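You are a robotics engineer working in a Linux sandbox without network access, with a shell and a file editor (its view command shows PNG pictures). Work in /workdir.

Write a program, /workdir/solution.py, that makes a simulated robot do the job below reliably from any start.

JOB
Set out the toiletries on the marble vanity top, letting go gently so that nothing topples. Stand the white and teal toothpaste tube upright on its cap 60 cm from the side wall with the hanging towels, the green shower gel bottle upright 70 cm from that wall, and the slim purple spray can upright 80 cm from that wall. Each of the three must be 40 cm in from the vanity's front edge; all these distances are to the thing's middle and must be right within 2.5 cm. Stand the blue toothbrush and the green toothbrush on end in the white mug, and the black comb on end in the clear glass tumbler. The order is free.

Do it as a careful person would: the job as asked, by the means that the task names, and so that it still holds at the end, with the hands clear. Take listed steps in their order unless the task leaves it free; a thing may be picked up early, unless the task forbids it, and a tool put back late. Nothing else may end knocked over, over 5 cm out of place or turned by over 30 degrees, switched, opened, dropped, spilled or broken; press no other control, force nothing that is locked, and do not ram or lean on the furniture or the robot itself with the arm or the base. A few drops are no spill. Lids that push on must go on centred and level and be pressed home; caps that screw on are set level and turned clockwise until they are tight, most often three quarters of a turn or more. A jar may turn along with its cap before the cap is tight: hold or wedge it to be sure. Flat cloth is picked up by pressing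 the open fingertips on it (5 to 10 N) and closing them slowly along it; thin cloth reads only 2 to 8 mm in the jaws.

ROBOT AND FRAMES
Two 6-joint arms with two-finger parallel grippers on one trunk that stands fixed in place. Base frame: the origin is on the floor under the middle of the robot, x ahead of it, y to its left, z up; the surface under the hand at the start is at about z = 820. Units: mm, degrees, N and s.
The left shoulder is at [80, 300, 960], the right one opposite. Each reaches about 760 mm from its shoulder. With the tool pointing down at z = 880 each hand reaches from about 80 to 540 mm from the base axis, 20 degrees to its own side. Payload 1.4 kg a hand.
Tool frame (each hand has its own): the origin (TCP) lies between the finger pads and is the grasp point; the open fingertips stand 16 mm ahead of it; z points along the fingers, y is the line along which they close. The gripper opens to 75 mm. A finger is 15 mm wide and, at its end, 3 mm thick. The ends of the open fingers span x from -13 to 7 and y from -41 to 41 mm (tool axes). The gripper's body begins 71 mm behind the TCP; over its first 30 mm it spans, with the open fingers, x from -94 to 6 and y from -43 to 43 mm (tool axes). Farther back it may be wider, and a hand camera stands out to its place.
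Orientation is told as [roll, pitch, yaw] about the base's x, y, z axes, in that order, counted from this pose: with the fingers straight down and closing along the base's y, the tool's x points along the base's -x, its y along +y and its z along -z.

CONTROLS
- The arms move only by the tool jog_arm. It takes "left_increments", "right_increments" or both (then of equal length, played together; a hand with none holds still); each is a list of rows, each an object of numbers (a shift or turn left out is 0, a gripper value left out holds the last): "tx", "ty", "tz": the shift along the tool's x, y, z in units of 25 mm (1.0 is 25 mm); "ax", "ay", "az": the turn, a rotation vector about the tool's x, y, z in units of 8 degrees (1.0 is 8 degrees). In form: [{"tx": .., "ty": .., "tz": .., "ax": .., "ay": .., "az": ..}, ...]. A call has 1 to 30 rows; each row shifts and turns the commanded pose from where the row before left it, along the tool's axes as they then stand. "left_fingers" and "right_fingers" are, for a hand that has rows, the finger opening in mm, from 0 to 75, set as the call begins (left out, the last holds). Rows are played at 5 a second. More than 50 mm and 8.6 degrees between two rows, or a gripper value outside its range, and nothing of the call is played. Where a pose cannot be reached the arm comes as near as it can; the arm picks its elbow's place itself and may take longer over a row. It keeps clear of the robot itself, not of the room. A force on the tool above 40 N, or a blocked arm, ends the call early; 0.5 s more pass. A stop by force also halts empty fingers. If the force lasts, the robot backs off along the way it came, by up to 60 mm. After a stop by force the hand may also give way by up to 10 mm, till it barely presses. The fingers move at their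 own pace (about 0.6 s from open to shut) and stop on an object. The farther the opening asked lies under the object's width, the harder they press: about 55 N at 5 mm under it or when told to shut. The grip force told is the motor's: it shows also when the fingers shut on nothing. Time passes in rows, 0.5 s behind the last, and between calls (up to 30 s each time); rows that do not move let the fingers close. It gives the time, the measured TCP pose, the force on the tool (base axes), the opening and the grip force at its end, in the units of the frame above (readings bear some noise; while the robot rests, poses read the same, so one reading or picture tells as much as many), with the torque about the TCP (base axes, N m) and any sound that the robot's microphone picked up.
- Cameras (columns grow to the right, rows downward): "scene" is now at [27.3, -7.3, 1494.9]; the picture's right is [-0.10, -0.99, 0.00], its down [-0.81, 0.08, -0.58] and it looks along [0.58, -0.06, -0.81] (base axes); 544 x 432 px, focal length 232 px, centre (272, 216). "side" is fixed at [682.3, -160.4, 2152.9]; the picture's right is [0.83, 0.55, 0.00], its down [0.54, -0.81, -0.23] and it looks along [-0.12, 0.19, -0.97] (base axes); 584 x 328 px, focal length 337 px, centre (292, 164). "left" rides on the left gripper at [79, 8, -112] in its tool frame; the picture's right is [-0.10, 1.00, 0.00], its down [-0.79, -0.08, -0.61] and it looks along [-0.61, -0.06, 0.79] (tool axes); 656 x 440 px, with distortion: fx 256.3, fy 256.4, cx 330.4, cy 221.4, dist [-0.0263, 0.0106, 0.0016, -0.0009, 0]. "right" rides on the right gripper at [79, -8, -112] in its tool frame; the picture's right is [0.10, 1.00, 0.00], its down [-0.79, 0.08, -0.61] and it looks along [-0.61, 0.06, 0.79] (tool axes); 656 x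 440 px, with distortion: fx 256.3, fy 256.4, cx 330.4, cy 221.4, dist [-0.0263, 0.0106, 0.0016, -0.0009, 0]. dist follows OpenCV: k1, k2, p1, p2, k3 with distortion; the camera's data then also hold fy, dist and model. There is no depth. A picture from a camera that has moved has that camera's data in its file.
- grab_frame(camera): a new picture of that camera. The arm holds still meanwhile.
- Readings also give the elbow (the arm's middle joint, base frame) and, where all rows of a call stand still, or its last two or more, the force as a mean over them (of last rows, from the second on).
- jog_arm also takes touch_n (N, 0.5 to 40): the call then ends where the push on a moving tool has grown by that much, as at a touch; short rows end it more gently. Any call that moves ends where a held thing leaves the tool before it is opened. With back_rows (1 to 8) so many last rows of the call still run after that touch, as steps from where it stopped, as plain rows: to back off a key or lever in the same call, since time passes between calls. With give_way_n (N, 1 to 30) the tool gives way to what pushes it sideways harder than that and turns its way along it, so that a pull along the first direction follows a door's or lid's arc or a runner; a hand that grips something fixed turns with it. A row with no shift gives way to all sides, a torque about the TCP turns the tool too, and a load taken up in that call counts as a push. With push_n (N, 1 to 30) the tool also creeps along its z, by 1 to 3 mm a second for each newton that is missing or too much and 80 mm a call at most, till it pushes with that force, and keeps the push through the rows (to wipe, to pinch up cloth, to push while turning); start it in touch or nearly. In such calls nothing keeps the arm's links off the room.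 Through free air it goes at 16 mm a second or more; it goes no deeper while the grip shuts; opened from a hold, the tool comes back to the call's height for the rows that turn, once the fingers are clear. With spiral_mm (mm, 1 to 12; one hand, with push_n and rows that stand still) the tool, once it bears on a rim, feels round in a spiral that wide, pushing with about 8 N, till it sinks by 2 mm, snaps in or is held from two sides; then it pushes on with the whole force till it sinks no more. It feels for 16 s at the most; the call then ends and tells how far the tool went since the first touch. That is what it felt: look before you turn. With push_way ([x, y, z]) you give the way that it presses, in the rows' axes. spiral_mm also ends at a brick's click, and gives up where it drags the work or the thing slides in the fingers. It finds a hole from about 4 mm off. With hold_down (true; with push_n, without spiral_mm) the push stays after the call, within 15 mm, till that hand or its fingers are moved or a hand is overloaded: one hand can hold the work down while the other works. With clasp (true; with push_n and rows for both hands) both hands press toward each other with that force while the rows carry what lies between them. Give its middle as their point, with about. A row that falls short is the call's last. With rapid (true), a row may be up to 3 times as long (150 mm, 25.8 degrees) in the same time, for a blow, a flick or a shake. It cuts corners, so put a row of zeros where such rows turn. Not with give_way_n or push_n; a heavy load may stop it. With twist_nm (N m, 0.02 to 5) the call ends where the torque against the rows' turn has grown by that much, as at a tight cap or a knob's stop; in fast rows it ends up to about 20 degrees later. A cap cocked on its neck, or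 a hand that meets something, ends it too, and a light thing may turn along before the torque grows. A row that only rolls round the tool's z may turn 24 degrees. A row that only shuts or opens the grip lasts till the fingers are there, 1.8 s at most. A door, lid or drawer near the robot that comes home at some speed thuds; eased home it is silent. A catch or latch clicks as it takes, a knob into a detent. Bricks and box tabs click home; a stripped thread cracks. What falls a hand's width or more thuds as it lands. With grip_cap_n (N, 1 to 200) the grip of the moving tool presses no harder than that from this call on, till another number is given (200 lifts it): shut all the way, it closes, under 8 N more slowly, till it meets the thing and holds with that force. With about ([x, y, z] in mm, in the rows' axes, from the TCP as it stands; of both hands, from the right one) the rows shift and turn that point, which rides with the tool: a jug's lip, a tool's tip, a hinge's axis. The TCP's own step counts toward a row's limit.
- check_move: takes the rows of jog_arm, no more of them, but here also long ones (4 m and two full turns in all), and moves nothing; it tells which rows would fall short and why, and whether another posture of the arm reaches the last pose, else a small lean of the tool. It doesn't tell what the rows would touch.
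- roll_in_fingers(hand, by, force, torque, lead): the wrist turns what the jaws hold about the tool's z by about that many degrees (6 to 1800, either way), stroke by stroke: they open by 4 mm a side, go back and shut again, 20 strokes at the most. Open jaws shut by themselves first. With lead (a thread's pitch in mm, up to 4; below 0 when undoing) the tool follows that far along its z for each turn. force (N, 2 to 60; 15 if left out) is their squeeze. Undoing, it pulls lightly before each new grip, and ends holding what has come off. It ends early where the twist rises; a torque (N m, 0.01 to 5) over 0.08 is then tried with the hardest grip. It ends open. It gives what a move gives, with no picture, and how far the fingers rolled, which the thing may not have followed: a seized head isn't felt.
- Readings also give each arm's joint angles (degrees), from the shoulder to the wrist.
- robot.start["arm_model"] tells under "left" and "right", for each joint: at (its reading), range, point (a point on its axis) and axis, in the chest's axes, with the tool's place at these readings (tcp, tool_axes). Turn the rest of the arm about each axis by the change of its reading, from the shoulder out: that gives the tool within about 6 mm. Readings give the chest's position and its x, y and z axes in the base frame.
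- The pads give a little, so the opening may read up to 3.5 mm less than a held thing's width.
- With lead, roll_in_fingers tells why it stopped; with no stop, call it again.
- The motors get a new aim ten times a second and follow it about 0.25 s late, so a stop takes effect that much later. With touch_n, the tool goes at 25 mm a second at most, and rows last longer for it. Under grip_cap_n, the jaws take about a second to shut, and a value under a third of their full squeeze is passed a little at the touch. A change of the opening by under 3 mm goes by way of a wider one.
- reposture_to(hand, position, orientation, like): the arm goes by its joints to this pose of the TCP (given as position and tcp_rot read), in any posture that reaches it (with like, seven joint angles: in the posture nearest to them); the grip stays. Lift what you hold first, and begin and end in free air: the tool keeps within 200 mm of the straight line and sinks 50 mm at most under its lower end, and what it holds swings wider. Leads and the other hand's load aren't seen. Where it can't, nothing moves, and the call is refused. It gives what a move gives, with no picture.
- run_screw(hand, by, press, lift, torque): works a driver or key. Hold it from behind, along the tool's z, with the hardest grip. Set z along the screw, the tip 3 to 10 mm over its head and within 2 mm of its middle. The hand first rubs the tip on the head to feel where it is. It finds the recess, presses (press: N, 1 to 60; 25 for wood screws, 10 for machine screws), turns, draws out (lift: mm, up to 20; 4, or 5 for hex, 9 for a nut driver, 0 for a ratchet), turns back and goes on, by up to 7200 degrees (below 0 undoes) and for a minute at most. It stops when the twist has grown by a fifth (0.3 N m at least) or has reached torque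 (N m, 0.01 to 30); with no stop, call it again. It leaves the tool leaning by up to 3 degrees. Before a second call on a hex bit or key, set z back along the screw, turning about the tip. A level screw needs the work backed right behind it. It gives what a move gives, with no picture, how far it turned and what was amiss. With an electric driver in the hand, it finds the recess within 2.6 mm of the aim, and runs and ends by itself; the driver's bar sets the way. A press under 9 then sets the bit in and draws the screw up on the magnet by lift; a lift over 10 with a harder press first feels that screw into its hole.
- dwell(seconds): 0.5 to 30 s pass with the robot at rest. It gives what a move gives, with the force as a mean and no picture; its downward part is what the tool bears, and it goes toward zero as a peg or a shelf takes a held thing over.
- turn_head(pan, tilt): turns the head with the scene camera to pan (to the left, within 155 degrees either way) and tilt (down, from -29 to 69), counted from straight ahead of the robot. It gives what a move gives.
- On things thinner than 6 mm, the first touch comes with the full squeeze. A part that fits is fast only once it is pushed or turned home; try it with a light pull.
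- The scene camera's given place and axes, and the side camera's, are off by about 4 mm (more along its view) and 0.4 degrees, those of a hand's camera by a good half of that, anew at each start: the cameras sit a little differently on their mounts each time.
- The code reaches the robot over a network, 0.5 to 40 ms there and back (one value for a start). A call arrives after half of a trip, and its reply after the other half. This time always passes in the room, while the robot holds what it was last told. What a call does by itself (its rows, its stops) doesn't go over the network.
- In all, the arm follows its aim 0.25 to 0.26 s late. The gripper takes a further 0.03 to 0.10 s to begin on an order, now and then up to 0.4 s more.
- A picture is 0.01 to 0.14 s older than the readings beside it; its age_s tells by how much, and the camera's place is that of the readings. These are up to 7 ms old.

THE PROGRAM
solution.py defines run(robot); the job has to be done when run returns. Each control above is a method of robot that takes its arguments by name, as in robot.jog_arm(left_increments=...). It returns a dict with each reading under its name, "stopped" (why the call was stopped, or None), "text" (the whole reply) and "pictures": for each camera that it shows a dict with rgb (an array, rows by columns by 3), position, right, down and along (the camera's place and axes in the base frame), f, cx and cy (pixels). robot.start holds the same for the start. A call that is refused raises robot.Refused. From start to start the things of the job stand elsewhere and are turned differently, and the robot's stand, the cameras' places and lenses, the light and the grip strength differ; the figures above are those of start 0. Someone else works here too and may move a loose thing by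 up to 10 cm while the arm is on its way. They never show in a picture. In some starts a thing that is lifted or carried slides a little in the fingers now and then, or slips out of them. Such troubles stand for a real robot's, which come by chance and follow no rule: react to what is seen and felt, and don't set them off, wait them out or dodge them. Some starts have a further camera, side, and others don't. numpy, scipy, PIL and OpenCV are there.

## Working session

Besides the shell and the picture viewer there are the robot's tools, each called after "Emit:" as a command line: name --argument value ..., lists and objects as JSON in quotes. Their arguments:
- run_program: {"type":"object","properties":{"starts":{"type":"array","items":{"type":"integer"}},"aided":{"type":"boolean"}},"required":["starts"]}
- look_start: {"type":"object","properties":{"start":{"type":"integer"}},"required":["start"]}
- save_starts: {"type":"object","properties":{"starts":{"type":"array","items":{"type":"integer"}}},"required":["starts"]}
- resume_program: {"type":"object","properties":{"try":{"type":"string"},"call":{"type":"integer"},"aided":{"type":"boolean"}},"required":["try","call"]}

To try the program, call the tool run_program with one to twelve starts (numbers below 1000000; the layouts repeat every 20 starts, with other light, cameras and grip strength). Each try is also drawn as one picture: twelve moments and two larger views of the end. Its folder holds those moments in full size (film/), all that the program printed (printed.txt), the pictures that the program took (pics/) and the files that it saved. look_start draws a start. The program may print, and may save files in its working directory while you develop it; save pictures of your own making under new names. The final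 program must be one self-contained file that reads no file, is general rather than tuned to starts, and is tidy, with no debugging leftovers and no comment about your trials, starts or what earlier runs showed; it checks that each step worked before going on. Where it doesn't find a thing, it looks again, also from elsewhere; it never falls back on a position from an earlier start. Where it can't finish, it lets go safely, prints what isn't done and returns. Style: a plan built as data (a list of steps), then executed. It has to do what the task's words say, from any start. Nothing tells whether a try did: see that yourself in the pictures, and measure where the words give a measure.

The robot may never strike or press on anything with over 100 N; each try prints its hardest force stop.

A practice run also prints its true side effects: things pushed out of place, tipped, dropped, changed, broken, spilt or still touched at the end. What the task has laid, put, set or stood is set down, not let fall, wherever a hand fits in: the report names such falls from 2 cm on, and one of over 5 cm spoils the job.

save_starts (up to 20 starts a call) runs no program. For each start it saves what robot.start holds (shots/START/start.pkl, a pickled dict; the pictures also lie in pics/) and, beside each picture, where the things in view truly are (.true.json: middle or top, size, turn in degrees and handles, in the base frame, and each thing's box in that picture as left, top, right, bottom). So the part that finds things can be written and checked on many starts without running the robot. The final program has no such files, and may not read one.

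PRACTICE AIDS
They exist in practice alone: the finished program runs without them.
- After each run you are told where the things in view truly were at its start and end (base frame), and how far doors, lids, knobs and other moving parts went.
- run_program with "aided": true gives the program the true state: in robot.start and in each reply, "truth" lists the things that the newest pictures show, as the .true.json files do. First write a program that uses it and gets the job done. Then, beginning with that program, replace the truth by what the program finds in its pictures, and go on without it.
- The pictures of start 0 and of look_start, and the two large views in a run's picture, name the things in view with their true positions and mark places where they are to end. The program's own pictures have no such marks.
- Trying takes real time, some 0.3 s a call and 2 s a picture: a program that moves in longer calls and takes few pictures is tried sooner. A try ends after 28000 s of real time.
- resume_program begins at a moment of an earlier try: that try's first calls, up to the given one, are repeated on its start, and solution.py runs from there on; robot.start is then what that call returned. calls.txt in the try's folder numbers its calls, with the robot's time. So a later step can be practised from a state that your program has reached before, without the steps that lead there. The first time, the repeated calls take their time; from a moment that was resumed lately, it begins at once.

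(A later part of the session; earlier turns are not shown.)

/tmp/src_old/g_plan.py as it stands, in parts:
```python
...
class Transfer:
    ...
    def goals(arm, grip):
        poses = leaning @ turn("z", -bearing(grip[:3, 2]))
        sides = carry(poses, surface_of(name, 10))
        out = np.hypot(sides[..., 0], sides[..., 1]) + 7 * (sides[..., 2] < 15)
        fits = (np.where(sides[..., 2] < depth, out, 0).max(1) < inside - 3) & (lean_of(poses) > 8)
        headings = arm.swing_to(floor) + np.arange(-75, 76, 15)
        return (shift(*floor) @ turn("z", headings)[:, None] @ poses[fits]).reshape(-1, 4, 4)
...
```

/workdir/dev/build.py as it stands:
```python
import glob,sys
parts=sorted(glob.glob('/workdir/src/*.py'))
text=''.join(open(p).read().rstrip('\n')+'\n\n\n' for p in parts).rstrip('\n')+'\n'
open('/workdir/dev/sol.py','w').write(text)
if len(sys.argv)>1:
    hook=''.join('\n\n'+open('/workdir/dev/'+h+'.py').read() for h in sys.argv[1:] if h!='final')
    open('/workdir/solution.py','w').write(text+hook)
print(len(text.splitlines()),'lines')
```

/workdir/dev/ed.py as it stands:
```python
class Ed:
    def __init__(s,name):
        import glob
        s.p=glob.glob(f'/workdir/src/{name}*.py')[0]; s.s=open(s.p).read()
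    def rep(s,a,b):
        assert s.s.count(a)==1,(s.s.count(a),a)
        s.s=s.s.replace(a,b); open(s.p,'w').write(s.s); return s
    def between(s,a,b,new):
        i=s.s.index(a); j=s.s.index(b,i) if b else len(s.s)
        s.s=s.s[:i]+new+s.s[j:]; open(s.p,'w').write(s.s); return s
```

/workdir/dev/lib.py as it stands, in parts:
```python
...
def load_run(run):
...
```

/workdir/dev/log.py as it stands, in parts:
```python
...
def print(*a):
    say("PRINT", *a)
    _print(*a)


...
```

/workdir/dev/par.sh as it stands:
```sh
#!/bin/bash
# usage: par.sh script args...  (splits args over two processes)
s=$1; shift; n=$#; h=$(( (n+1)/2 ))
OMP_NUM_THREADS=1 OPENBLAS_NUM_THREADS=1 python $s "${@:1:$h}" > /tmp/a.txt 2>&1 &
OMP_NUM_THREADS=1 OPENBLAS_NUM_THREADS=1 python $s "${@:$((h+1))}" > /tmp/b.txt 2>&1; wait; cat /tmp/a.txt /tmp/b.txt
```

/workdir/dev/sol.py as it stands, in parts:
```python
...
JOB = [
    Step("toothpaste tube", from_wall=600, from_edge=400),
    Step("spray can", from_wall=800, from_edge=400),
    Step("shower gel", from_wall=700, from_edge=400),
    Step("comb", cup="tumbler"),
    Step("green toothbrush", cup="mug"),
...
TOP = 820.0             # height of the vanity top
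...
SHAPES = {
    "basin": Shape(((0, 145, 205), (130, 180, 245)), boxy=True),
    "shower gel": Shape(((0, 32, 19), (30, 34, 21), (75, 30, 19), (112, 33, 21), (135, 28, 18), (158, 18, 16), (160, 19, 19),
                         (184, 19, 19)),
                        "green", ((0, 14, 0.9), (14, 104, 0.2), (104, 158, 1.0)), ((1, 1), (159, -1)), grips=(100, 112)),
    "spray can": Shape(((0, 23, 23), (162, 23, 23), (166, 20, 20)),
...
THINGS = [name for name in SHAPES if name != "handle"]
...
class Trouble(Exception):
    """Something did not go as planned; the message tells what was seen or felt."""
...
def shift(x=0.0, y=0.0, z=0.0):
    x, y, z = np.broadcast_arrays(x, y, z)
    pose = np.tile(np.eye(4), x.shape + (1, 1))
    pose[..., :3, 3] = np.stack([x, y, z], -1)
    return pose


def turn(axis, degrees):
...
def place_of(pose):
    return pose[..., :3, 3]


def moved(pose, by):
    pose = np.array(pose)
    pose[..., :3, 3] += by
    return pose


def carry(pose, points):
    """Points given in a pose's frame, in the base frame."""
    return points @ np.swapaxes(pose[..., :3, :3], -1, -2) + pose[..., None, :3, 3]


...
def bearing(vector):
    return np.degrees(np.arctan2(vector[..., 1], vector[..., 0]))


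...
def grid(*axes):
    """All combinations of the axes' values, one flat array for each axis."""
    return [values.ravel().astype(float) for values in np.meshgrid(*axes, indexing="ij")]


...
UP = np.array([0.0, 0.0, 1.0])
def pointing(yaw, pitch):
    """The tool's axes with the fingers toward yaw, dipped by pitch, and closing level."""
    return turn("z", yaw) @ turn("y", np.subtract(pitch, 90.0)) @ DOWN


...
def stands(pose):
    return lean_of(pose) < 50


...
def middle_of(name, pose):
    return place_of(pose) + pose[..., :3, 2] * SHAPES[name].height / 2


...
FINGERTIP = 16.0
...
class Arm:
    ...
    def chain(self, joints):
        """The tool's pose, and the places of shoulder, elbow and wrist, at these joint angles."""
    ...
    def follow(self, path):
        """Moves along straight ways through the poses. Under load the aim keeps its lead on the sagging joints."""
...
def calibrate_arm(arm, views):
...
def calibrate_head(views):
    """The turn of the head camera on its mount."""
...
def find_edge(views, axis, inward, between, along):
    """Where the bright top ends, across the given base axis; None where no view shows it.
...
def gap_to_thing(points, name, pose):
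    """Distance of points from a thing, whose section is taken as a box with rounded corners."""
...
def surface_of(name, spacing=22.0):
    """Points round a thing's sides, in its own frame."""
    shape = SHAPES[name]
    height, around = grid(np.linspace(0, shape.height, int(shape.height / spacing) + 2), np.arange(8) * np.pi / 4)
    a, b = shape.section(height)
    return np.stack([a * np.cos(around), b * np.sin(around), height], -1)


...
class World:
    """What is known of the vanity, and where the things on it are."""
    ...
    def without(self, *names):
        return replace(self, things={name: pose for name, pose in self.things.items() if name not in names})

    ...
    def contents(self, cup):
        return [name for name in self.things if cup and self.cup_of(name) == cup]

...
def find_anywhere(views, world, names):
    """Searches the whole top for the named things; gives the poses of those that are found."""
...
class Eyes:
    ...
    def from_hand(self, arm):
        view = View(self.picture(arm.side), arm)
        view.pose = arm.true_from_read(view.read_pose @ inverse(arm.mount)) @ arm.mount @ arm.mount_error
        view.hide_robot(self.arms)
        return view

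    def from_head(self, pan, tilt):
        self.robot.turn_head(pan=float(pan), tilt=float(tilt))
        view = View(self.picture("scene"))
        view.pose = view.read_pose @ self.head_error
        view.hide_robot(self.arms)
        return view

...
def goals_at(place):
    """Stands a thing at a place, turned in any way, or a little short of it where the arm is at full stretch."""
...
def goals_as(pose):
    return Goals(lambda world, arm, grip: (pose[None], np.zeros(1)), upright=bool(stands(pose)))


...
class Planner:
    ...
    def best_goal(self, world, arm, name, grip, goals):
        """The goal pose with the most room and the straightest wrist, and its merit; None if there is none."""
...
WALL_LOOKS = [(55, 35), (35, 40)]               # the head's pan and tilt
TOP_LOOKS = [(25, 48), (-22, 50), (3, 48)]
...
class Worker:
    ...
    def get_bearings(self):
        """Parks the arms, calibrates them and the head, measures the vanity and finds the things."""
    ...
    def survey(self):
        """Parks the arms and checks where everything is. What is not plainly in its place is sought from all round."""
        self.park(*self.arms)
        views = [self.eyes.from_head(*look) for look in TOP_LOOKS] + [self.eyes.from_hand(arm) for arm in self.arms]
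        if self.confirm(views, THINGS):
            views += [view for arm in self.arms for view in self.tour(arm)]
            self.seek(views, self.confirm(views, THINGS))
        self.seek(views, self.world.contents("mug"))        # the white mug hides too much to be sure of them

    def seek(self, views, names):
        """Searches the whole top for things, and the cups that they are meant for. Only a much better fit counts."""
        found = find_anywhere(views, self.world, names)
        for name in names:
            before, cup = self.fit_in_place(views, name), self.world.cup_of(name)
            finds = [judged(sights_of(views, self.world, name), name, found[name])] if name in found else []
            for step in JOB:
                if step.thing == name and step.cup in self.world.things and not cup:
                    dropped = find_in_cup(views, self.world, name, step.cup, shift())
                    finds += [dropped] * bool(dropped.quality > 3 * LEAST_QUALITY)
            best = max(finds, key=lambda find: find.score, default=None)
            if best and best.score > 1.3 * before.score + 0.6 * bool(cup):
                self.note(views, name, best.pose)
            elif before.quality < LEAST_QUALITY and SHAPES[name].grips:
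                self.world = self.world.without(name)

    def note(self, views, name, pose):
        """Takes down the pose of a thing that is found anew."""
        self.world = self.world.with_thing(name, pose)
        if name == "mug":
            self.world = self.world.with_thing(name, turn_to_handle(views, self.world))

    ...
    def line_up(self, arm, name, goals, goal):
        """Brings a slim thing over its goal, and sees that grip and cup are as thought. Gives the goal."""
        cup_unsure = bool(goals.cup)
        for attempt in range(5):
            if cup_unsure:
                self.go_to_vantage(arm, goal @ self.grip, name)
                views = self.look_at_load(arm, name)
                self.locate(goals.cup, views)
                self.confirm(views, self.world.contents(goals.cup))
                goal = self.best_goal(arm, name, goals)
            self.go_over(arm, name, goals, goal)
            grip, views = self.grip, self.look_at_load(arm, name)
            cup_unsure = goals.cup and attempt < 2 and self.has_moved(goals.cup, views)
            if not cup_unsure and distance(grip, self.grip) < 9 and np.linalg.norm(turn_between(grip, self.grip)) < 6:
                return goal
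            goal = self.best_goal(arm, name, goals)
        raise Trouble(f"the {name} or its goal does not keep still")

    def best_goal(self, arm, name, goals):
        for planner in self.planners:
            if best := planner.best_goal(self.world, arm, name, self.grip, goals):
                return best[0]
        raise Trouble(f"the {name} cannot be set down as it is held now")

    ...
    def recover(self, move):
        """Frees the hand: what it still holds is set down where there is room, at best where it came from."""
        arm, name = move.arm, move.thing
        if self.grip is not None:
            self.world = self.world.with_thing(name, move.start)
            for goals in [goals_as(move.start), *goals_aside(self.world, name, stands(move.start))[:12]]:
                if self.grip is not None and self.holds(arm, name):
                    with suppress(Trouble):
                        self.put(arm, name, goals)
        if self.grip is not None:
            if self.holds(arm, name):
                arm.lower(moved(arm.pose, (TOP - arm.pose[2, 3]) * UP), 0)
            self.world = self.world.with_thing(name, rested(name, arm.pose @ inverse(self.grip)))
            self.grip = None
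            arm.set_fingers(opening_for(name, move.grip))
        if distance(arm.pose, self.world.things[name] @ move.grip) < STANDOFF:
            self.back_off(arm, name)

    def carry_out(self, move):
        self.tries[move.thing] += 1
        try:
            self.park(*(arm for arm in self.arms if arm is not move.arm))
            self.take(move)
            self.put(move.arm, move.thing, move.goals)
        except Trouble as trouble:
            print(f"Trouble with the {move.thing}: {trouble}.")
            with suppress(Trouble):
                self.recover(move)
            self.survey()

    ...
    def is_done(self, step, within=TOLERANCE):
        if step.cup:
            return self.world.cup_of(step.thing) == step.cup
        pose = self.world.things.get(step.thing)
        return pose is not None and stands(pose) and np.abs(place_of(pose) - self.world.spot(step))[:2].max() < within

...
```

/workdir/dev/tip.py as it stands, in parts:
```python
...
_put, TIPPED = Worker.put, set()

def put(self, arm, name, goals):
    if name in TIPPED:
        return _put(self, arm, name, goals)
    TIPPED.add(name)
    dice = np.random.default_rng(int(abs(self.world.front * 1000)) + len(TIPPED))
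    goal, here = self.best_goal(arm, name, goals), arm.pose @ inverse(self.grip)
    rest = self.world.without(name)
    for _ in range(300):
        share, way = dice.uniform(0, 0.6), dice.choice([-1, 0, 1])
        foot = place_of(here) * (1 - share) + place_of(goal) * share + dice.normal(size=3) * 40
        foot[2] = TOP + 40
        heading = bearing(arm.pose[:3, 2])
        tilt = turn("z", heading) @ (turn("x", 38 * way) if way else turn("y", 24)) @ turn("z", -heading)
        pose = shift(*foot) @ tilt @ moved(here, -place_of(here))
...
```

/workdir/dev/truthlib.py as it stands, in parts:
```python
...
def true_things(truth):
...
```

```bash
cd /workdir/dev; python - <<'E'
from ed import Ed
h=Ed('h_')
h.rep('''        self.seek(views, self.world.contents("mug"))        # the white mug hides too much to be sure of them
''','''        self.seek(views, [step.thing for step in JOB if self.is_done(step)])    # white on white may pass for what it is not
''')
h.rep("best.score > 1.3 * before.score + 0.6 * bool(cup)","best.score > 1.2 * before.score + 0.7 * bool(cup)")
h.rep('''    def put(self, arm, name, goals):
        """Carries a held thing to its goal, sets it down by feel and lets go. One that has slid is down sooner."""
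        goal = self.best_goal(arm, name, goals)
        for too_high in (12, 22, 35) if goals.cup else (45,):
            if not SHAPES[name].stands:
''','''    def put(self, move, goals):
        """Carries a held thing to its goal, sets it down by feel and lets go. One that has slid is down sooner."""
        arm, name = move.arm, move.thing
        goal = self.best_goal(arm, name, goals)
        for too_high in (12, 22, 35) if goals.cup else (45,):
            if not stands(move.start):
''')
h.rep("self.put(arm, name, goals)","self.put(move, goals)")
h.rep("self.put(move.arm, move.thing, move.goals)","self.put(move, move.goals)")
h.rep('"""Brings a slim thing over its goal, and sees','"""Brings a thing that lay over its goal, and sees')
t=open('tip.py').read()
t=t.replace("def put(self, arm, name, goals):\n","def put(self, move, goals):\n    arm, name = move.arm, move.thing\n").replace("_put(self, arm, name, goals)","_put(self, move, goals)")
open('tip.py','w').write(t)
open('again.py','w').write('''JOB[:] = JOB[:1]
_run2 = run


def run(robot):
    class Again:
        def __getattr__(self, name):
            return getattr(robot, name)
    again = Again()
    pictures = {h: robot.grab_frame(camera=h)["pictures"][h] for h in ("left", "right")}
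    again.start = dict(robot.dwell(seconds=0.5), pictures=pictures)
    _run2(again)
''')
E
python build.py truthlib log again; sed -n '136,140p' ../runs/029_start439/calls.txt
```

```text
1897 lines
136 193.6 s jog_arm
137 194.9 s dwell
138 194.9 s grab_frame
139 216.5 s jog_arm
140 219.5 s jog_arm
```

Emit:
resume_program --try "029_start439" --call 138 --aided true

```text
start 439: the program ran to its end; ended at 214 s after 20 calls; force stops 0; side effects: toothpaste tube tipped; picture: runs/030_start439/film.png
truly, at the start (base frame, mm): shower gel bottle middle [678.0, 171.0, 908.0], turned 0.0 degrees; vanity top top [830.0, 530.0, 820.0], turned -90.0 degrees; hair spray can middle [551.0, -19.0, 897.0], turned 92.0 degrees; toothpaste tube middle [580.0, 100.0, 902.0], turned 19.0 degrees; toothbrush middle [470.0, 3.0, 828.0], turned -90.0 degrees; mug middle [500.0, -185.0, 867.0], turned 143.0 degrees; toothbrush middle [400.0, 3.0, 828.0], turned -90.0 degrees; comb middle [378.0, -287.0, 822.0], turned -84.0 degrees; tumbler middle [572.0, -387.0, 866.0], turned -132.0 degrees; middle vanity drawer middle [467.0, 310.0, 733.0], slid to 0.0 (shut 0.0, open 300.0); right vanity drawer middle [466.0, -228.0, 732.0], slid to 0.0 (shut 0.0, open 300.0); nail brush middle [650.0, 433.0, 837.0], turned -90.0 degrees; shower gel bottle flip lid middle [678.0, 171.0, 1000.0], turned to -0.0 degrees (shut 0.0, open 150.0); lid middle [551.0, -19.0, 964.0], turned 92.0 degrees; door lever middle [75.0, -569.0, 972.0], turned to -0.0 degrees (shut 0.0, open 35.0)
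truly, at the end (base frame, mm): shower gel bottle middle [678.0, 171.0, 908.0], turned 0.0 degrees; vanity top top [830.0, 530.0, 820.0], turned -90.0 degrees; hair spray can middle [551.0, -19.0, 897.0], turned 92.0 degrees; toothpaste tube middle [536.0, 305.0, 831.0], turned 152.0 degrees; toothbrush middle [470.0, 3.0, 828.0], turned -90.0 degrees; mug middle [500.0, -185.0, 867.0], turned 143.0 degrees; toothbrush middle [400.0, 3.0, 828.0], turned -90.0 degrees; comb middle [378.0, -287.0, 822.0], turned -84.0 degrees; tumbler middle [572.0, -387.0, 866.0], turned -132.0 degrees; door lever middle [75.0, -569.0, 972.0], turned to -0.0 degrees (shut 0.0, open 35.0); middle vanity drawer middle [467.0, 310.0, 733.0], slid to 0.0 (shut 0.0, open 300.0); right vanity drawer middle [466.0, -228.0, 732.0], slid to 0.0 (shut 0.0, open 300.0)
truly, parts that move: middle vanity drawer slides from 0 (shut) to 300 (open) mm: 0 at the start, 0 to 0 on the way, 0 at the end; right vanity drawer slides from 0 (shut) to 300 (open) mm: 0 at the start, 0 to 0 on the way, 0 at the end; shower gel bottle flip lid turns from 0 (shut) to 150 (open) degrees: -0 at the start, -0 to -0 on the way, -0 at the end; door lever turns from 0 (shut) to 35 (open) degrees: -0 at the start, -0 to -0 on the way, -0 at the end; left vanity drawer slides from 0 (shut) to 220 (open) mm: 0 at the start, 0 to 0 on the way, 0 at the end; light switch turns from -5 (shut) to 5 (open) degrees: 5 at the start, 5 to 5 on the way, 5 at the end; fan switch turns from -5 (shut) to 5 (open) degrees: -5 at the start, -5 to -5 on the way, -5 at the end
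Stopped: the wall with the towels is not to be seen.
Not done: toothpaste tube.
```

```bash
cd /workdir/dev; python - <<'E'
from ed import Ed
h=Ed('h_')
h.between('    def get_bearings','    def survey','''    def get_bearings(self):
        """Parks the arms, calibrates them and the head, measures the vanity and finds the things."""
        views = [self.eyes.from_head(*look) for look in WALL_LOOKS]
        for arm in self.arms:
            arm.follow([moved(arm.pose, 95 * UP), arm.rest])
        views += [self.eyes.from_head(*look) for look in TOP_LOOKS]
        self.eyes.head_error = calibrate_head(views)
        if not self.measure_vanity(views):
            self.arms[0].follow([self.arms[0].tucked_in])
            views += [self.eyes.from_head(*look) for look in WALL_LOOKS + OTHER_LOOKS]
            if not self.measure_vanity(views):
                raise Trouble("the vanity's front edge or the wall with the towels is not to be seen")
        for arm in self.arms:
            own = self.tour(arm)
            calibrate_arm(arm, own)
            views += own
        self.measure_vanity(views)
        for name, pose in find_anywhere(views, self.world, THINGS).items():
            self.note(views, name, pose)
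        if len(self.world.things) < len(THINGS):
            self.survey()

    def tour(self, arm):
        """Views of the top from a hand that goes round high above it, and back to rest."""
        s = arm.sign
        poses = [arm.tucked_in, shift(330, 210 * s, 1110) @ pointing(-40 * s, 35), shift(380, 330 * s, 1140) @ pointing(0, 15)]
        if s > 0:
            beside_wall = shift(self.world.front + 60, self.world.left_wall - 300, 1080)
            poses += [beside_wall @ pointing(55, 48), moved(beside_wall, (-100, 0, 0)) @ pointing(50, 60)]
        views = []
        for pose in poses + [arm.rest]:
            arm.follow([pose])
            views.append(self.eyes.from_hand(arm))
        return views

    def measure_vanity(self, views):
        """Finds the front edge and the side walls. Tells whether the views show enough of them."""
        front = find_edge(views, 0, 1, (150, 550), (-400, 600))
        left = front and find_edge(views, 1, -1, (650, 1300), (front + 30, front + 600))
        if left:
            self.world = World(front, left, find_edge(views, 1, 1, (-1000, -450), (front + 20, front + 400)) or -480)
        return bool(left)

''')
h.rep('''TOP_LOOKS = [(25, 48), (-22, 50), (3, 48)]
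''','''TOP_LOOKS = [(25, 48), (-22, 50), (3, 48)]
OTHER_LOOKS = [(70, 28), (-5, 62)]
''')
Ed('b_').rep('''        self.rest = shift(235, 345 * self.sign, 1070) @ pointing(12 * self.sign, 58)
''','''        self.rest = shift(235, 345 * self.sign, 1070) @ pointing(12 * self.sign, 58)
        self.tucked_in = shift(270, 210 * self.sign, 1050) @ pointing(-25 * self.sign, 74)
''')
E
python build.py truthlib log again
```

```text
1902 lines
```

Emit:
resume_program --try "029_start439" --call 138 --aided true

```text
start 439: the program ran to its end; ended at 431 s after 171 calls; force stops 0; side effects: toothpaste tube tipped; toothpaste tube was dropped, not set down; picture: runs/031_start439/film.png
truly, at the start (base frame, mm): shower gel bottle middle [678.0, 171.0, 908.0], turned 0.0 degrees; vanity top top [830.0, 530.0, 820.0], turned -90.0 degrees; hair spray can middle [551.0, -19.0, 897.0], turned 92.0 degrees; toothpaste tube middle [580.0, 100.0, 902.0], turned 19.0 degrees; toothbrush middle [470.0, 3.0, 828.0], turned -90.0 degrees; mug middle [500.0, -185.0, 867.0], turned 143.0 degrees; toothbrush middle [400.0, 3.0, 828.0], turned -90.0 degrees; comb middle [378.0, -287.0, 822.0], turned -84.0 degrees; tumbler middle [572.0, -387.0, 866.0], turned -132.0 degrees; middle vanity drawer middle [467.0, 310.0, 733.0], slid to 0.0 (shut 0.0, open 300.0); right vanity drawer middle [466.0, -228.0, 732.0], slid to 0.0 (shut 0.0, open 300.0); nail brush middle [650.0, 433.0, 837.0], turned -90.0 degrees; shower gel bottle flip lid middle [678.0, 171.0, 1000.0], turned to -0.0 degrees (shut 0.0, open 150.0); lid middle [551.0, -19.0, 964.0], turned 92.0 degrees; door lever middle [75.0, -569.0, 972.0], turned to -0.0 degrees (shut 0.0, open 35.0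)
truly, at the end (base frame, mm): shower gel bottle middle [678.0, 171.0, 908.0], turned 0.0 degrees; vanity top top [830.0, 530.0, 820.0], turned -90.0 degrees; hair spray can middle [551.0, -19.0, 897.0], turned 92.0 degrees; toothpaste tube middle [752.0, 347.0, 831.0], turned -79.0 degrees; toothbrush middle [470.0, 3.0, 828.0], turned -90.0 degrees; mug middle [500.0, -185.0, 867.0], turned 143.0 degrees; toothbrush middle [400.0, 3.0, 828.0], turned -90.0 degrees; comb middle [378.0, -287.0, 822.0], turned -84.0 degrees; tumbler middle [572.0, -387.0, 866.0], turned -132.0 degrees; door lever middle [75.0, -569.0, 972.0], turned to -0.0 degrees (shut 0.0, open 35.0); middle vanity drawer middle [467.0, 310.0, 733.0], slid to 0.0 (shut 0.0, open 300.0); right vanity drawer middle [466.0, -228.0, 732.0], slid to 0.0 (shut 0.0, open 300.0)
truly, parts that move: middle vanity drawer slides from 0 (shut) to 300 (open) mm: 0 at the start, 0 to 0 on the way, 0 at the end; right vanity drawer slides from 0 (shut) to 300 (open) mm: 0 at the start, 0 to 0 on the way, 0 at the end; shower gel bottle flip lid turns from 0 (shut) to 150 (open) degrees: -0 at the start, -0 to -0 on the way, -0 at the end; door lever turns from 0 (shut) to 35 (open) degrees: -0 at the start, -0 to -0 on the way, -0 at the end; light switch turns from -5 (shut) to 5 (open) degrees: 5 at the start, 5 to 5 on the way, 5 at the end; fan switch turns from -5 (shut) to 5 (open) degrees: -5 at the start, -5 to -5 on the way, -5 at the end; latch bolt slides from 0 (shut) to 14 (open) mm: -0 at the start, -0 to -0 on the way, -0 at the end; left vanity drawer slides from 0 (shut) to 220 (open) mm: 0 at the start, 0 to 0 on the way, 0 at the end
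Trouble with the toothpaste tube: the toothpaste tube cannot be set down as it is held now.
Not done: toothpaste tube.
```

```bash
cd /workdir/runs; sed 's/  */ /g' 031_start439/log.txt | cut -c1-170 | head -50
```

```text
 265 #60 room 0,0,-11
 265 #60 all[0] sho 3,-1,0 y14 | spr 1,-3,0 | too -3,-3,2 t98/97 | mug -1,-3,0 y-143 | tum -4,2,0 | nai 4,1,0 y6 | com 2,-3,0 a0 | gre 2,-1,-3 h1,-1,1 | blu 1,-3,-3 h1,-3
 265 #60 handle[1] mug v19 err -1,-3,0 y-3 
 265 #60 MOVE toothpaste tube left 18/17 546,330,836 -72/78 -> 743,398,932 16/0 None
 303 #67 near[2] tooth v2 err -2,-5,2 t98/97 q72 s1.3 d1
 308 #71 last[3] tooth v1 err -1,-9,2 t98/97 q68 s0.8 lat-2
 316 #80 lower True miss 1,0,0 1,0,0 lag 1,5,22 F 8,3,9
 318 #82 grasp 48.2 z835
 335 #97 grip[4] tooth v2 err 4,2,-7 y-2 t37/28 was -22,-6,-11 y0 t0/28
 335 #97 PRINT Trouble with the toothpaste tube: the toothpaste tube cannot be set down as it is held now.
 345 #109 lower True miss 1,0,103 0,-2,0 lag -2,2,17 F -6,-1,7
 362 #125 doubtful ['toothpaste tube']
 404 #155 doubtful ['toothpaste tube']
 404 #155 room 0,0,-11
 404 #155 all[5] too -1,-4,2 t98/97
 404 #155 room 0,0,-11
 404 #155 all[6] 
 431 #168 room 0,0,-11
 431 #168 all[7] 
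 431 #168 PRINT Not done: toothpaste tube.
 431 #168 END real 401 s {'turn_head': '17,38,0,0', 'dwell': '44,61,0,0', 'grab_frame': '44,69,0,44', 'jog_arm': '63,148,302,0'}
```

```bash
cd /workdir/dev; python - <<'E'
from ed import Ed
g=Ed('g_')
g.between('    shares, slant = ','def goals_at','''    if shape.stands:                # toppled: thick enough for a slanted grip, and heavy enough to swing in it
        heights, slant, off_balance = BALANCE * shape.height + np.array([-15, 0, 12, 24]), 2, 0.016
    else:
        heights, slant, off_balance = shape.grips if to_stand else np.linspace(0.1, 0.9, 7) * shape.height, 1, 0.002
    cants = [0] if shape.boxy else slant * np.arange(-most_cant, most_cant + 1, 4)
    height, dip, cant, roll = grid(heights, slant * np.arange(-24, 25, 8), cants, (0,) if to_stand else (0, 180))
    above_top = pose[2, 3] + pose[2, 2] * height - TOP
    grips = shift(z=height) @ pointing(bearing(-pose[2, :3]) + cant, dip) @ turn("z", roll)
    penalty = 0.2 * np.abs(dip) + 0.025 * cant**2 + off_balance * (height - BALANCE * shape.height)**2
    return grips @ shift(z=np.minimum(above_top - FINGERTIP, 0)), penalty, np.column_stack([height, dip, roll])


''')
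g.between('def goals_aside','def wrist_strain','''def in_turns(lists):
    """The lists' first items, then their second ones, and so on."""
    return list(filter(None, itertools.chain(*itertools.zip_longest(*lists))))


def goals_aside(world, name, count):
    """So many free places for a thing to stand on, and so many to lie on turned another way; the nearest first."""
    pose, others = world.things[name], world.without(name).things
    middle, kinds = middle_of(name, pose), []
    for upright in sorted({SHAPES[name].stands, stands(pose)}, reverse=True):
        x, y, angle = grid(world.front + np.array([70, 130, 200]), np.arange(-350, 551, 75), [0] if upright else np.arange(-135, 136, 45))
        poses = shift(x, y, TOP) if upright else shift(x, y, middle[2]) @ turn("z", angle) @ moved(pose, -middle)
        points = carry(poses, surface_of(name))
        room = np.min([gap_to_thing(points, other, at) for other, at in others.items()] + [points[..., 0] - world.front + 20], (0, 2))
        effort = np.hypot(x - middle[0], y - middle[1]) + 0.7 * np.abs(angle)
        chosen = [i for i in np.argsort(effort) if room[i] > 45 and effort[i] > 40][:count]
        kinds.append([goals_at(place_of(poses[i])) if upright else goals_as(poses[i]) for i in chosen])
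    return in_turns(kinds)


''')
g.between('        choices = [[(name, goals)','            aside = self.transfer','''        for name, goals in in_turns([(name, goals) for goals in goals_aside(world, name, 24)] for name in movable):
''')
Ed('h_').rep("*goals_aside(self.world, name, stands(move.start))[:12]]","*goals_aside(self.world, name, 12)]")
Ed('f_fit').rep("balance = 0.42 * shape.height","balance = BALANCE * shape.height")
Ed('a_').rep('''HUES = {''','''BALANCE = 0.42          # the share of its height at which a thing balances
HUES = {''')
E
python build.py truthlib log again; timeout 575 ./par.sh t_top.py $(seq 1 2 59) | sort -n | cut -c1-150 > /tmp/top2.txt; cat /tmp/top2.txt; grep -c ok /tmp/top2.txt
```

```text
1910 lines
1 ok t13  [too 617,317 dir 110] L~ e13 h81 p72 s15 L= e14 h83 p66 s0
3 ok t13  [too 504,186 dir -159] L~ e19 h70 p66 s0 L= e14 h83 p66 s0
5 ok t16  [too 649,337 dir -120] L~ e9 h83 p61 s15 L= e12 h83 p65 s7
7 ok t7  [too 492,462 dir 87] L= e12 h83 p65 s7
9 ok t18  [too 624,274 dir -99] L~ e-5 h53 p65 s23 L= e14 h83 p66 s0
11 ok t18  [too 451,297 dir -175] L~ e23 h69 p82 s0 L= e15 h83 p66 s0
13 ok t15  [too 680,437 dir 15] L~ e12 h65 p50 s0 L= e13 h83 p65 s7
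15 ok t15  [too 492,339 dir -159] L~ e23 h69 p82 s0 L= e14 h83 p66 s0
17 ok t16  [too 670,413 dir 66] L~ e-4 h67 p65 s23 L= e13 h83 p65 s7
19 ok t18  [too 578,264 dir 115] L= e14 h83 p66 s0
21 FAIL t27  [spr 633,87 dir -112] (cups)
23 ok t27  [spr 590,89 dir -103] L~ e-17 h69 p58 s32 L= e9 h81 p68 s15
25 ok t13  [spr 683,325 dir -1] L~ e3 h54 p58 s0 L~ e-11 h54 p66 s24 L= e13 h81 p72 s7
27 ok t12  [spr 709,152 dir -11] BL~ e-16 h81 p40 s15 L= e14 h81 p72 s7
29 ok t20  [spr 535,299 dir 46] L^ e-2 h69 p61 s24
31 FAIL t27  [spr 742,145 dir 6] (cups)
33 ok t48  [spr 464,240 dir -139] BL~ e22 h69 p90 s0 L^ e15 h81 p74 s0
35 ok t33  [spr 627,113 dir 53] L~ e-8 h81 p61 s24 L~ e22 h69 p90 s0 L= e15 h81 p74 s0
37 ok t19  [spr 593,209 dir 124] L~ e12 h69 p68 s15 L= e14 h81 p72 s7
39 ok t18  [spr 561,-28 dir -89] L~ e-22 h81 p58 s32 L= e14 h81 p74 s0
41 FAIL t20  [sho 811,228 dir -48] (cups)
43 ok t19  [sho 654,236 dir -142] L~ e2 h89 p42 s0 L= e6 h89 p74 s0
45 ok t19  [sho 618,365 dir -178] L~ e17 h77 p58 s0 L= e10 h89 p74 s0
47 FAIL t15  [sho 772,278 dir -10] (cups)
49 ok t27  [sho 616,349 dir -128] L~ e-1 h77 p41 s8 L= e10 h89 p74 s0
51 FAIL t26  [sho 777,211 dir -13] (cups)
53 FAIL t18  [sho 747,598 dir 14] (cups)
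55 ok t29  [sho 584,288 dir 178] L~ e17 h77 p58 s0 L= e10 h89 p74 s0
57 ok t22  [sho 606,354 dir 136] L~ e13 h77 p58 s0 L= e9 h89 p74 s0
59 ok t25  [sho 646,291 dir 125] L~ e9 h77 p55 s15 L= e8 h89 p72 s7
24
```

Emit:
resume_program --try "029_start439" --call 138 --aided true

```text
start 439: the program ran to its end; ended at 435 s after 195 calls; force stops 0; side effects: none; picture: runs/032_start439/film.png
truly, at the start (base frame, mm): shower gel bottle middle [678.0, 171.0, 908.0], turned 0.0 degrees; vanity top top [830.0, 530.0, 820.0], turned -90.0 degrees; hair spray can middle [551.0, -19.0, 897.0], turned 92.0 degrees; toothpaste tube middle [580.0, 100.0, 902.0], turned 19.0 degrees; toothbrush middle [470.0, 3.0, 828.0], turned -90.0 degrees; mug middle [500.0, -185.0, 867.0], turned 143.0 degrees; toothbrush middle [400.0, 3.0, 828.0], turned -90.0 degrees; comb middle [378.0, -287.0, 822.0], turned -84.0 degrees; tumbler middle [572.0, -387.0, 866.0], turned -132.0 degrees; middle vanity drawer middle [467.0, 310.0, 733.0], slid to 0.0 (shut 0.0, open 300.0); right vanity drawer middle [466.0, -228.0, 732.0], slid to 0.0 (shut 0.0, open 300.0); nail brush middle [650.0, 433.0, 837.0], turned -90.0 degrees; shower gel bottle flip lid middle [678.0, 171.0, 1000.0], turned to -0.0 degrees (shut 0.0, open 150.0); lid middle [551.0, -19.0, 964.0], turned 92.0 degrees; door lever middle [75.0, -569.0, 972.0], turned to -0.0 degrees (shut 0.0, open 35.0)
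truly, at the end (base frame, mm): shower gel bottle middle [678.0, 171.0, 908.0], turned 0.0 degrees; vanity top top [830.0, 530.0, 820.0], turned -90.0 degrees; hair spray can middle [551.0, -19.0, 897.0], turned 92.0 degrees; toothpaste tube middle [754.0, 403.0, 902.0], turned 97.0 degrees; toothbrush middle [470.0, 3.0, 828.0], turned -90.0 degrees; mug middle [500.0, -185.0, 867.0], turned 143.0 degrees; toothbrush middle [400.0, 3.0, 828.0], turned -90.0 degrees; comb middle [378.0, -287.0, 822.0], turned -84.0 degrees; tumbler middle [572.0, -387.0, 866.0], turned -132.0 degrees; door lever middle [75.0, -569.0, 972.0], turned to -0.0 degrees (shut 0.0, open 35.0); middle vanity drawer middle [467.0, 310.0, 733.0], slid to 0.0 (shut 0.0, open 300.0); right vanity drawer middle [466.0, -228.0, 732.0], slid to 0.0 (shut 0.0, open 300.0)
truly, parts that move: middle vanity drawer slides from 0 (shut) to 300 (open) mm: 0 at the start, 0 to 0 on the way, 0 at the end; right vanity drawer slides from 0 (shut) to 300 (open) mm: 0 at the start, 0 to 0 on the way, 0 at the end; shower gel bottle flip lid turns from 0 (shut) to 150 (open) degrees: -0 at the start, -0 to -0 on the way, -0 at the end; door lever turns from 0 (shut) to 35 (open) degrees: -0 at the start, -0 to -0 on the way, -0 at the end; light switch turns from -5 (shut) to 5 (open) degrees: 5 at the start, 5 to 5 on the way, 5 at the end; fan switch turns from -5 (shut) to 5 (open) degrees: -5 at the start, -5 to -5 on the way, -5 at the end; latch bolt slides from 0 (shut) to 14 (open) mm: -0 at the start, -0 to -0 on the way, -0 at the end; left vanity drawer slides from 0 (shut) to 220 (open) mm: 0 at the start, 0 to 0 on the way, 0 at the end
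All six things are in their places.
```

Emit:
resume_program --try "029_start429" --call 138 --aided true

```text
start 429: the program ran to its end; ended at 290 s after 63 calls; force stops 0; side effects: toothpaste tube tipped; picture: runs/033_start429/film.png
truly, at the start (base frame, mm): shower gel bottle middle [657.0, 484.0, 908.0], turned 0.0 degrees; vanity top top [780.0, 480.0, 820.0], turned -90.0 degrees; hair spray can middle [479.0, 237.0, 897.0], turned 160.0 degrees; toothpaste tube middle [421.0, 345.0, 902.0], turned -69.0 degrees; toothbrush middle [420.0, 164.0, 828.0], turned -90.0 degrees; mug middle [522.0, 125.0, 867.0], turned 70.0 degrees; toothbrush middle [350.0, 164.0, 828.0], turned -90.0 degrees; comb middle [338.0, -152.0, 822.0], turned -66.0 degrees; tumbler middle [463.0, -108.0, 866.0], turned -27.0 degrees; right vanity drawer middle [416.0, -278.0, 732.0], slid to 0.0 (shut 0.0, open 300.0); middle vanity drawer middle [417.0, 260.0, 733.0], slid to 0.0 (shut 0.0, open 300.0); lid middle [479.0, 237.0, 964.0], turned 160.0 degrees; shower gel bottle flip lid middle [657.0, 484.0, 1000.0], turned to -0.0 degrees (shut 0.0, open 150.0); nail brush middle [600.0, 594.0, 837.0], turned -90.0 degrees
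truly, at the end (base frame, mm): shower gel bottle middle [657.0, 484.0, 908.0], turned 0.0 degrees; vanity top top [780.0, 480.0, 820.0], turned -90.0 degrees; hair spray can middle [479.0, 237.0, 897.0], turned 160.0 degrees; toothpaste tube middle [518.0, 386.0, 831.0], turned -60.0 degrees; toothbrush middle [420.0, 164.0, 828.0], turned -90.0 degrees; mug middle [522.0, 125.0, 867.0], turned 70.0 degrees; toothbrush middle [350.0, 164.0, 828.0], turned -90.0 degrees; comb middle [338.0, -152.0, 822.0], turned -66.0 degrees; tumbler middle [463.0, -108.0, 866.0], turned -27.0 degrees; lid middle [479.0, 237.0, 964.0], turned 160.0 degrees; door lever middle [25.0, -619.0, 972.0], turned to -0.0 degrees (shut 0.0, open 35.0); middle vanity drawer middle [417.0, 260.0, 733.0], slid to 0.0 (shut 0.0, open 300.0); right vanity drawer middle [416.0, -278.0, 732.0], slid to 0.0 (shut 0.0, open 300.0)
truly, parts that move: right vanity drawer slides from 0 (shut) to 300 (open) mm: 0 at the start, 0 to 0 on the way, 0 at the end; middle vanity drawer slides from 0 (shut) to 300 (open) mm: 0 at the start, 0 to 0 on the way, 0 at the end; shower gel bottle flip lid turns from 0 (shut) to 150 (open) degrees: -0 at the start, -0 to -0 on the way, -0 at the end; door lever turns from 0 (shut) to 35 (open) degrees: -0 at the start, -0 to -0 on the way, -0 at the end; left vanity drawer slides from 0 (shut) to 220 (open) mm: 0 at the start, 0 to 0 on the way, 0 at the end; light switch turns from -5 (shut) to 5 (open) degrees: 5 at the start, 5 to 5 on the way, 5 at the end; fan switch turns from -5 (shut) to 5 (open) degrees: -5 at the start, -5 to -5 on the way, -5 at the end
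Not done: toothpaste tube.
```

```bash
cd /workdir/runs; for r in 032 033; do grep -v "room\|handle\[\|all\[[0-9]*\] *$" ${r}_*/log.txt | sed 's/  */ /g' | cut -c1-150 | head -40; done
```

```text
 266 #60 all[0] sho 4,-1,0 y3 | spr 0,-3,0 | too -3,-2,2 t98/97 | mug -1,-2,0 y-143 | tum -1,2,0 | nai 5,2,0 y12 | com 2,-3,0 a1 | gre 1,-1,-3 h1,-1,1
 266 #60 MOVE toothpaste tube left 4/3 527,292,836 -83/61 -> 473,325,890 -4/16 None
 304 #67 near[2] tooth v2 err -2,-4,2 t98/97 q82 s1.3 d1
 309 #72 last[3] tooth v1 err 0,-7,2 t98/97 q87 s0.7 lat-3
 317 #82 lower True miss 1,0,5 1,0,0 lag 1,2,23 F 3,1,8
 320 #84 grasp 42.1 z838
 335 #99 grip[4] tooth v2 err -10,-2,2 y-1 t2/1 was -10,-2,0 y-1
 348 #115 lower True miss 4,0,1 0,-2,0 lag 1,2,8 F -2,0,4
 360 #125 near[5] tooth v2 err 0,-2,0 y1 q61 s1.5 d8
 360 #125 MOVE toothpaste tube left 15/27 496,326,931 23/14 -> 752,399,931 8/14 None
 368 #132 near[6] tooth v2 err 1,-5,0 y2 q81 s1.0 d3
 374 #138 near[7] tooth v2 err -1,-3,0 y3 q83 s1.0 d3
 380 #143 last[8] tooth v1 err 0,0,0 y3 q69 s0.8 lat2
 386 #145 grasp 51.0 z932
 407 #167 lower True miss 1,1,-5 0,-1,0 lag -4,3,-3 F -8,-1,2
 421 #178 near[9] tooth v2 err -1,-1,0 y0 q65 s1.5 d5
 435 #192 all[10] too 1,0,0 y1
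 435 #192 PRINT All six things are in their places.
 435 #192 END real 433 s {'turn_head': '18,27,0,0', 'dwell': '38,54,0,0', 'grab_frame': '38,66,0,38', 'jog_arm': '98,217,349,0'}
 248 #47 all[0] sho 2,1,0 y-1 | spr 1,0,0 | too -3,-2,2 t98/96 | mug 1,-1,0 y-70 | tum -3,-2,0 | nai 3,2,0 y13 | com 0,-4,0 a0 | gre -1,-2,-3 h-1,-2,1
 290 #60 PRINT Not done: toothpaste tube.
 290 #60 END real 273 s {'turn_head': '8,36,0,0', 'dwell': '20,30,0,0', 'grab_frame': '20,32,0,20', 'jog_arm': '12,31,100,0'}
```

```bash
cd /workdir/dev; python - <<'E'
from lib import *
S,arms,d=load_run('027_start310')
def true_brush(k,near):
    ts=[t for t in S[k]['truth'] if t['name']=='toothbrush']
    t=min(ts,key=lambda t:np.linalg.norm(np.array(t['centre'])-near)); c=np.array(t['centre'],float); h=np.array(t['handles'][0],float)
    u=(c-h)/np.linalg.norm(c-h); return c-95*u,u
for i in (40,45,50):
    f=d['fits'][i]; w=World(**f['world']); k=f['views'][0]
    mug=true_things([t for j in f['views'] for t in S[j]['truth']])['mug']; m=place_of(mug)
    g=w.things['green toothbrush']; b=f['pose']
    gf,gu=true_brush(f['views'][0],middle_of('green toothbrush',g)); bf,bu=true_brush(f['views'][0],middle_of('blue toothbrush',b))
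    mm=place_of(w.things['mug'])
    print(i,'true green foot',gf-m,'dir',gu*100,'| blue foot',bf-m,bu*100)
    print('   model green',place_of(g)-mm,g[:3,2]*100,'| blue',place_of(b)-mm,b[:3,2]*100)
    G=gf+np.outer(np.arange(0,190,2),gu)
    for drop in (60,70,80,100,120):
        B=bf-drop*UP+np.outer(np.arange(0,190,2),bu); D=np.linalg.norm(G[:,None]-B,axis=-1); a,c=np.unravel_index(D.argmin(),D.shape)
        print('    foot z',int(B[0,2]-820),'min axis gap %.1f at green %d blue %d'%(D.min(),2*a,2*c),end=';')
    print()
E
```

```text
40 true green foot [ 30.4 -20.5  12.2] dir [-59.1  30.8  74.5] | blue foot [ -3.8 -25.2 135.1] [ 5.3  0.  99.9]
   model green [ 20.1 -19.6   6. ] [-47.1  28.1  83.6] | blue [ -4.4 -18.  135.2] [10.9 -6.1 99.2]
    foot z 75 min axis gap 29.0 at green 66 blue 0;    foot z 65 min axis gap 24.6 at green 58 blue 0;    foot z 55 min axis gap 21.4 at green 50 blue 0;    foot z 35 min axis gap 19.8 at green 42 blue 8;    foot z 15 min axis gap 19.3 at green 40 blue 28;
45 true green foot [ 29.6 -22.3  12.4] dir [-56.4  35.9  74.4] | blue foot [ -6.9   6.9 139. ] [10.4 10.4 98.9]
   model green [ 19.8 -20.8   6. ] [-45.   33.8  82.6] | blue [-11.9  14.9 139.3] [19.9  5.9 97.8]
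    foot z 79 min axis gap 11.3 at green 80 blue 0;    foot z 69 min axis gap 6.1 at green 74 blue 0;    foot z 59 min axis gap 5.7 at green 68 blue 4;    foot z 39 min axis gap 8.4 at green 66 blue 22;    foot z 19 min axis gap 11.2 at green 64 blue 40;
50 true green foot [ 30.5 -19.5  11.7] dir [-59.6  28.5  75.1] | blue foot [ -0.1   5.4 131.4] [-10.5 -31.4  94.3]
   model green [ 16.5 -25.4   6. ] [-43.6  33.8  83.4] | blue [ -0.4  13.  134.9] [ -3.6 -37.9  92.5]
    foot z 71 min axis gap 14.1 at green 70 blue 0;    foot z 61 min axis gap 10.1 at green 64 blue 2;    foot z 51 min axis gap 7.2 at green 62 blue 10;    foot z 31 min axis gap 1.4 at green 58 blue 26;    foot z 11 min axis gap 4.8 at green 54 blue 42;
```

```bash
cd /workdir/dev; python build.py truthlib log tip
```

```text
1910 lines
```

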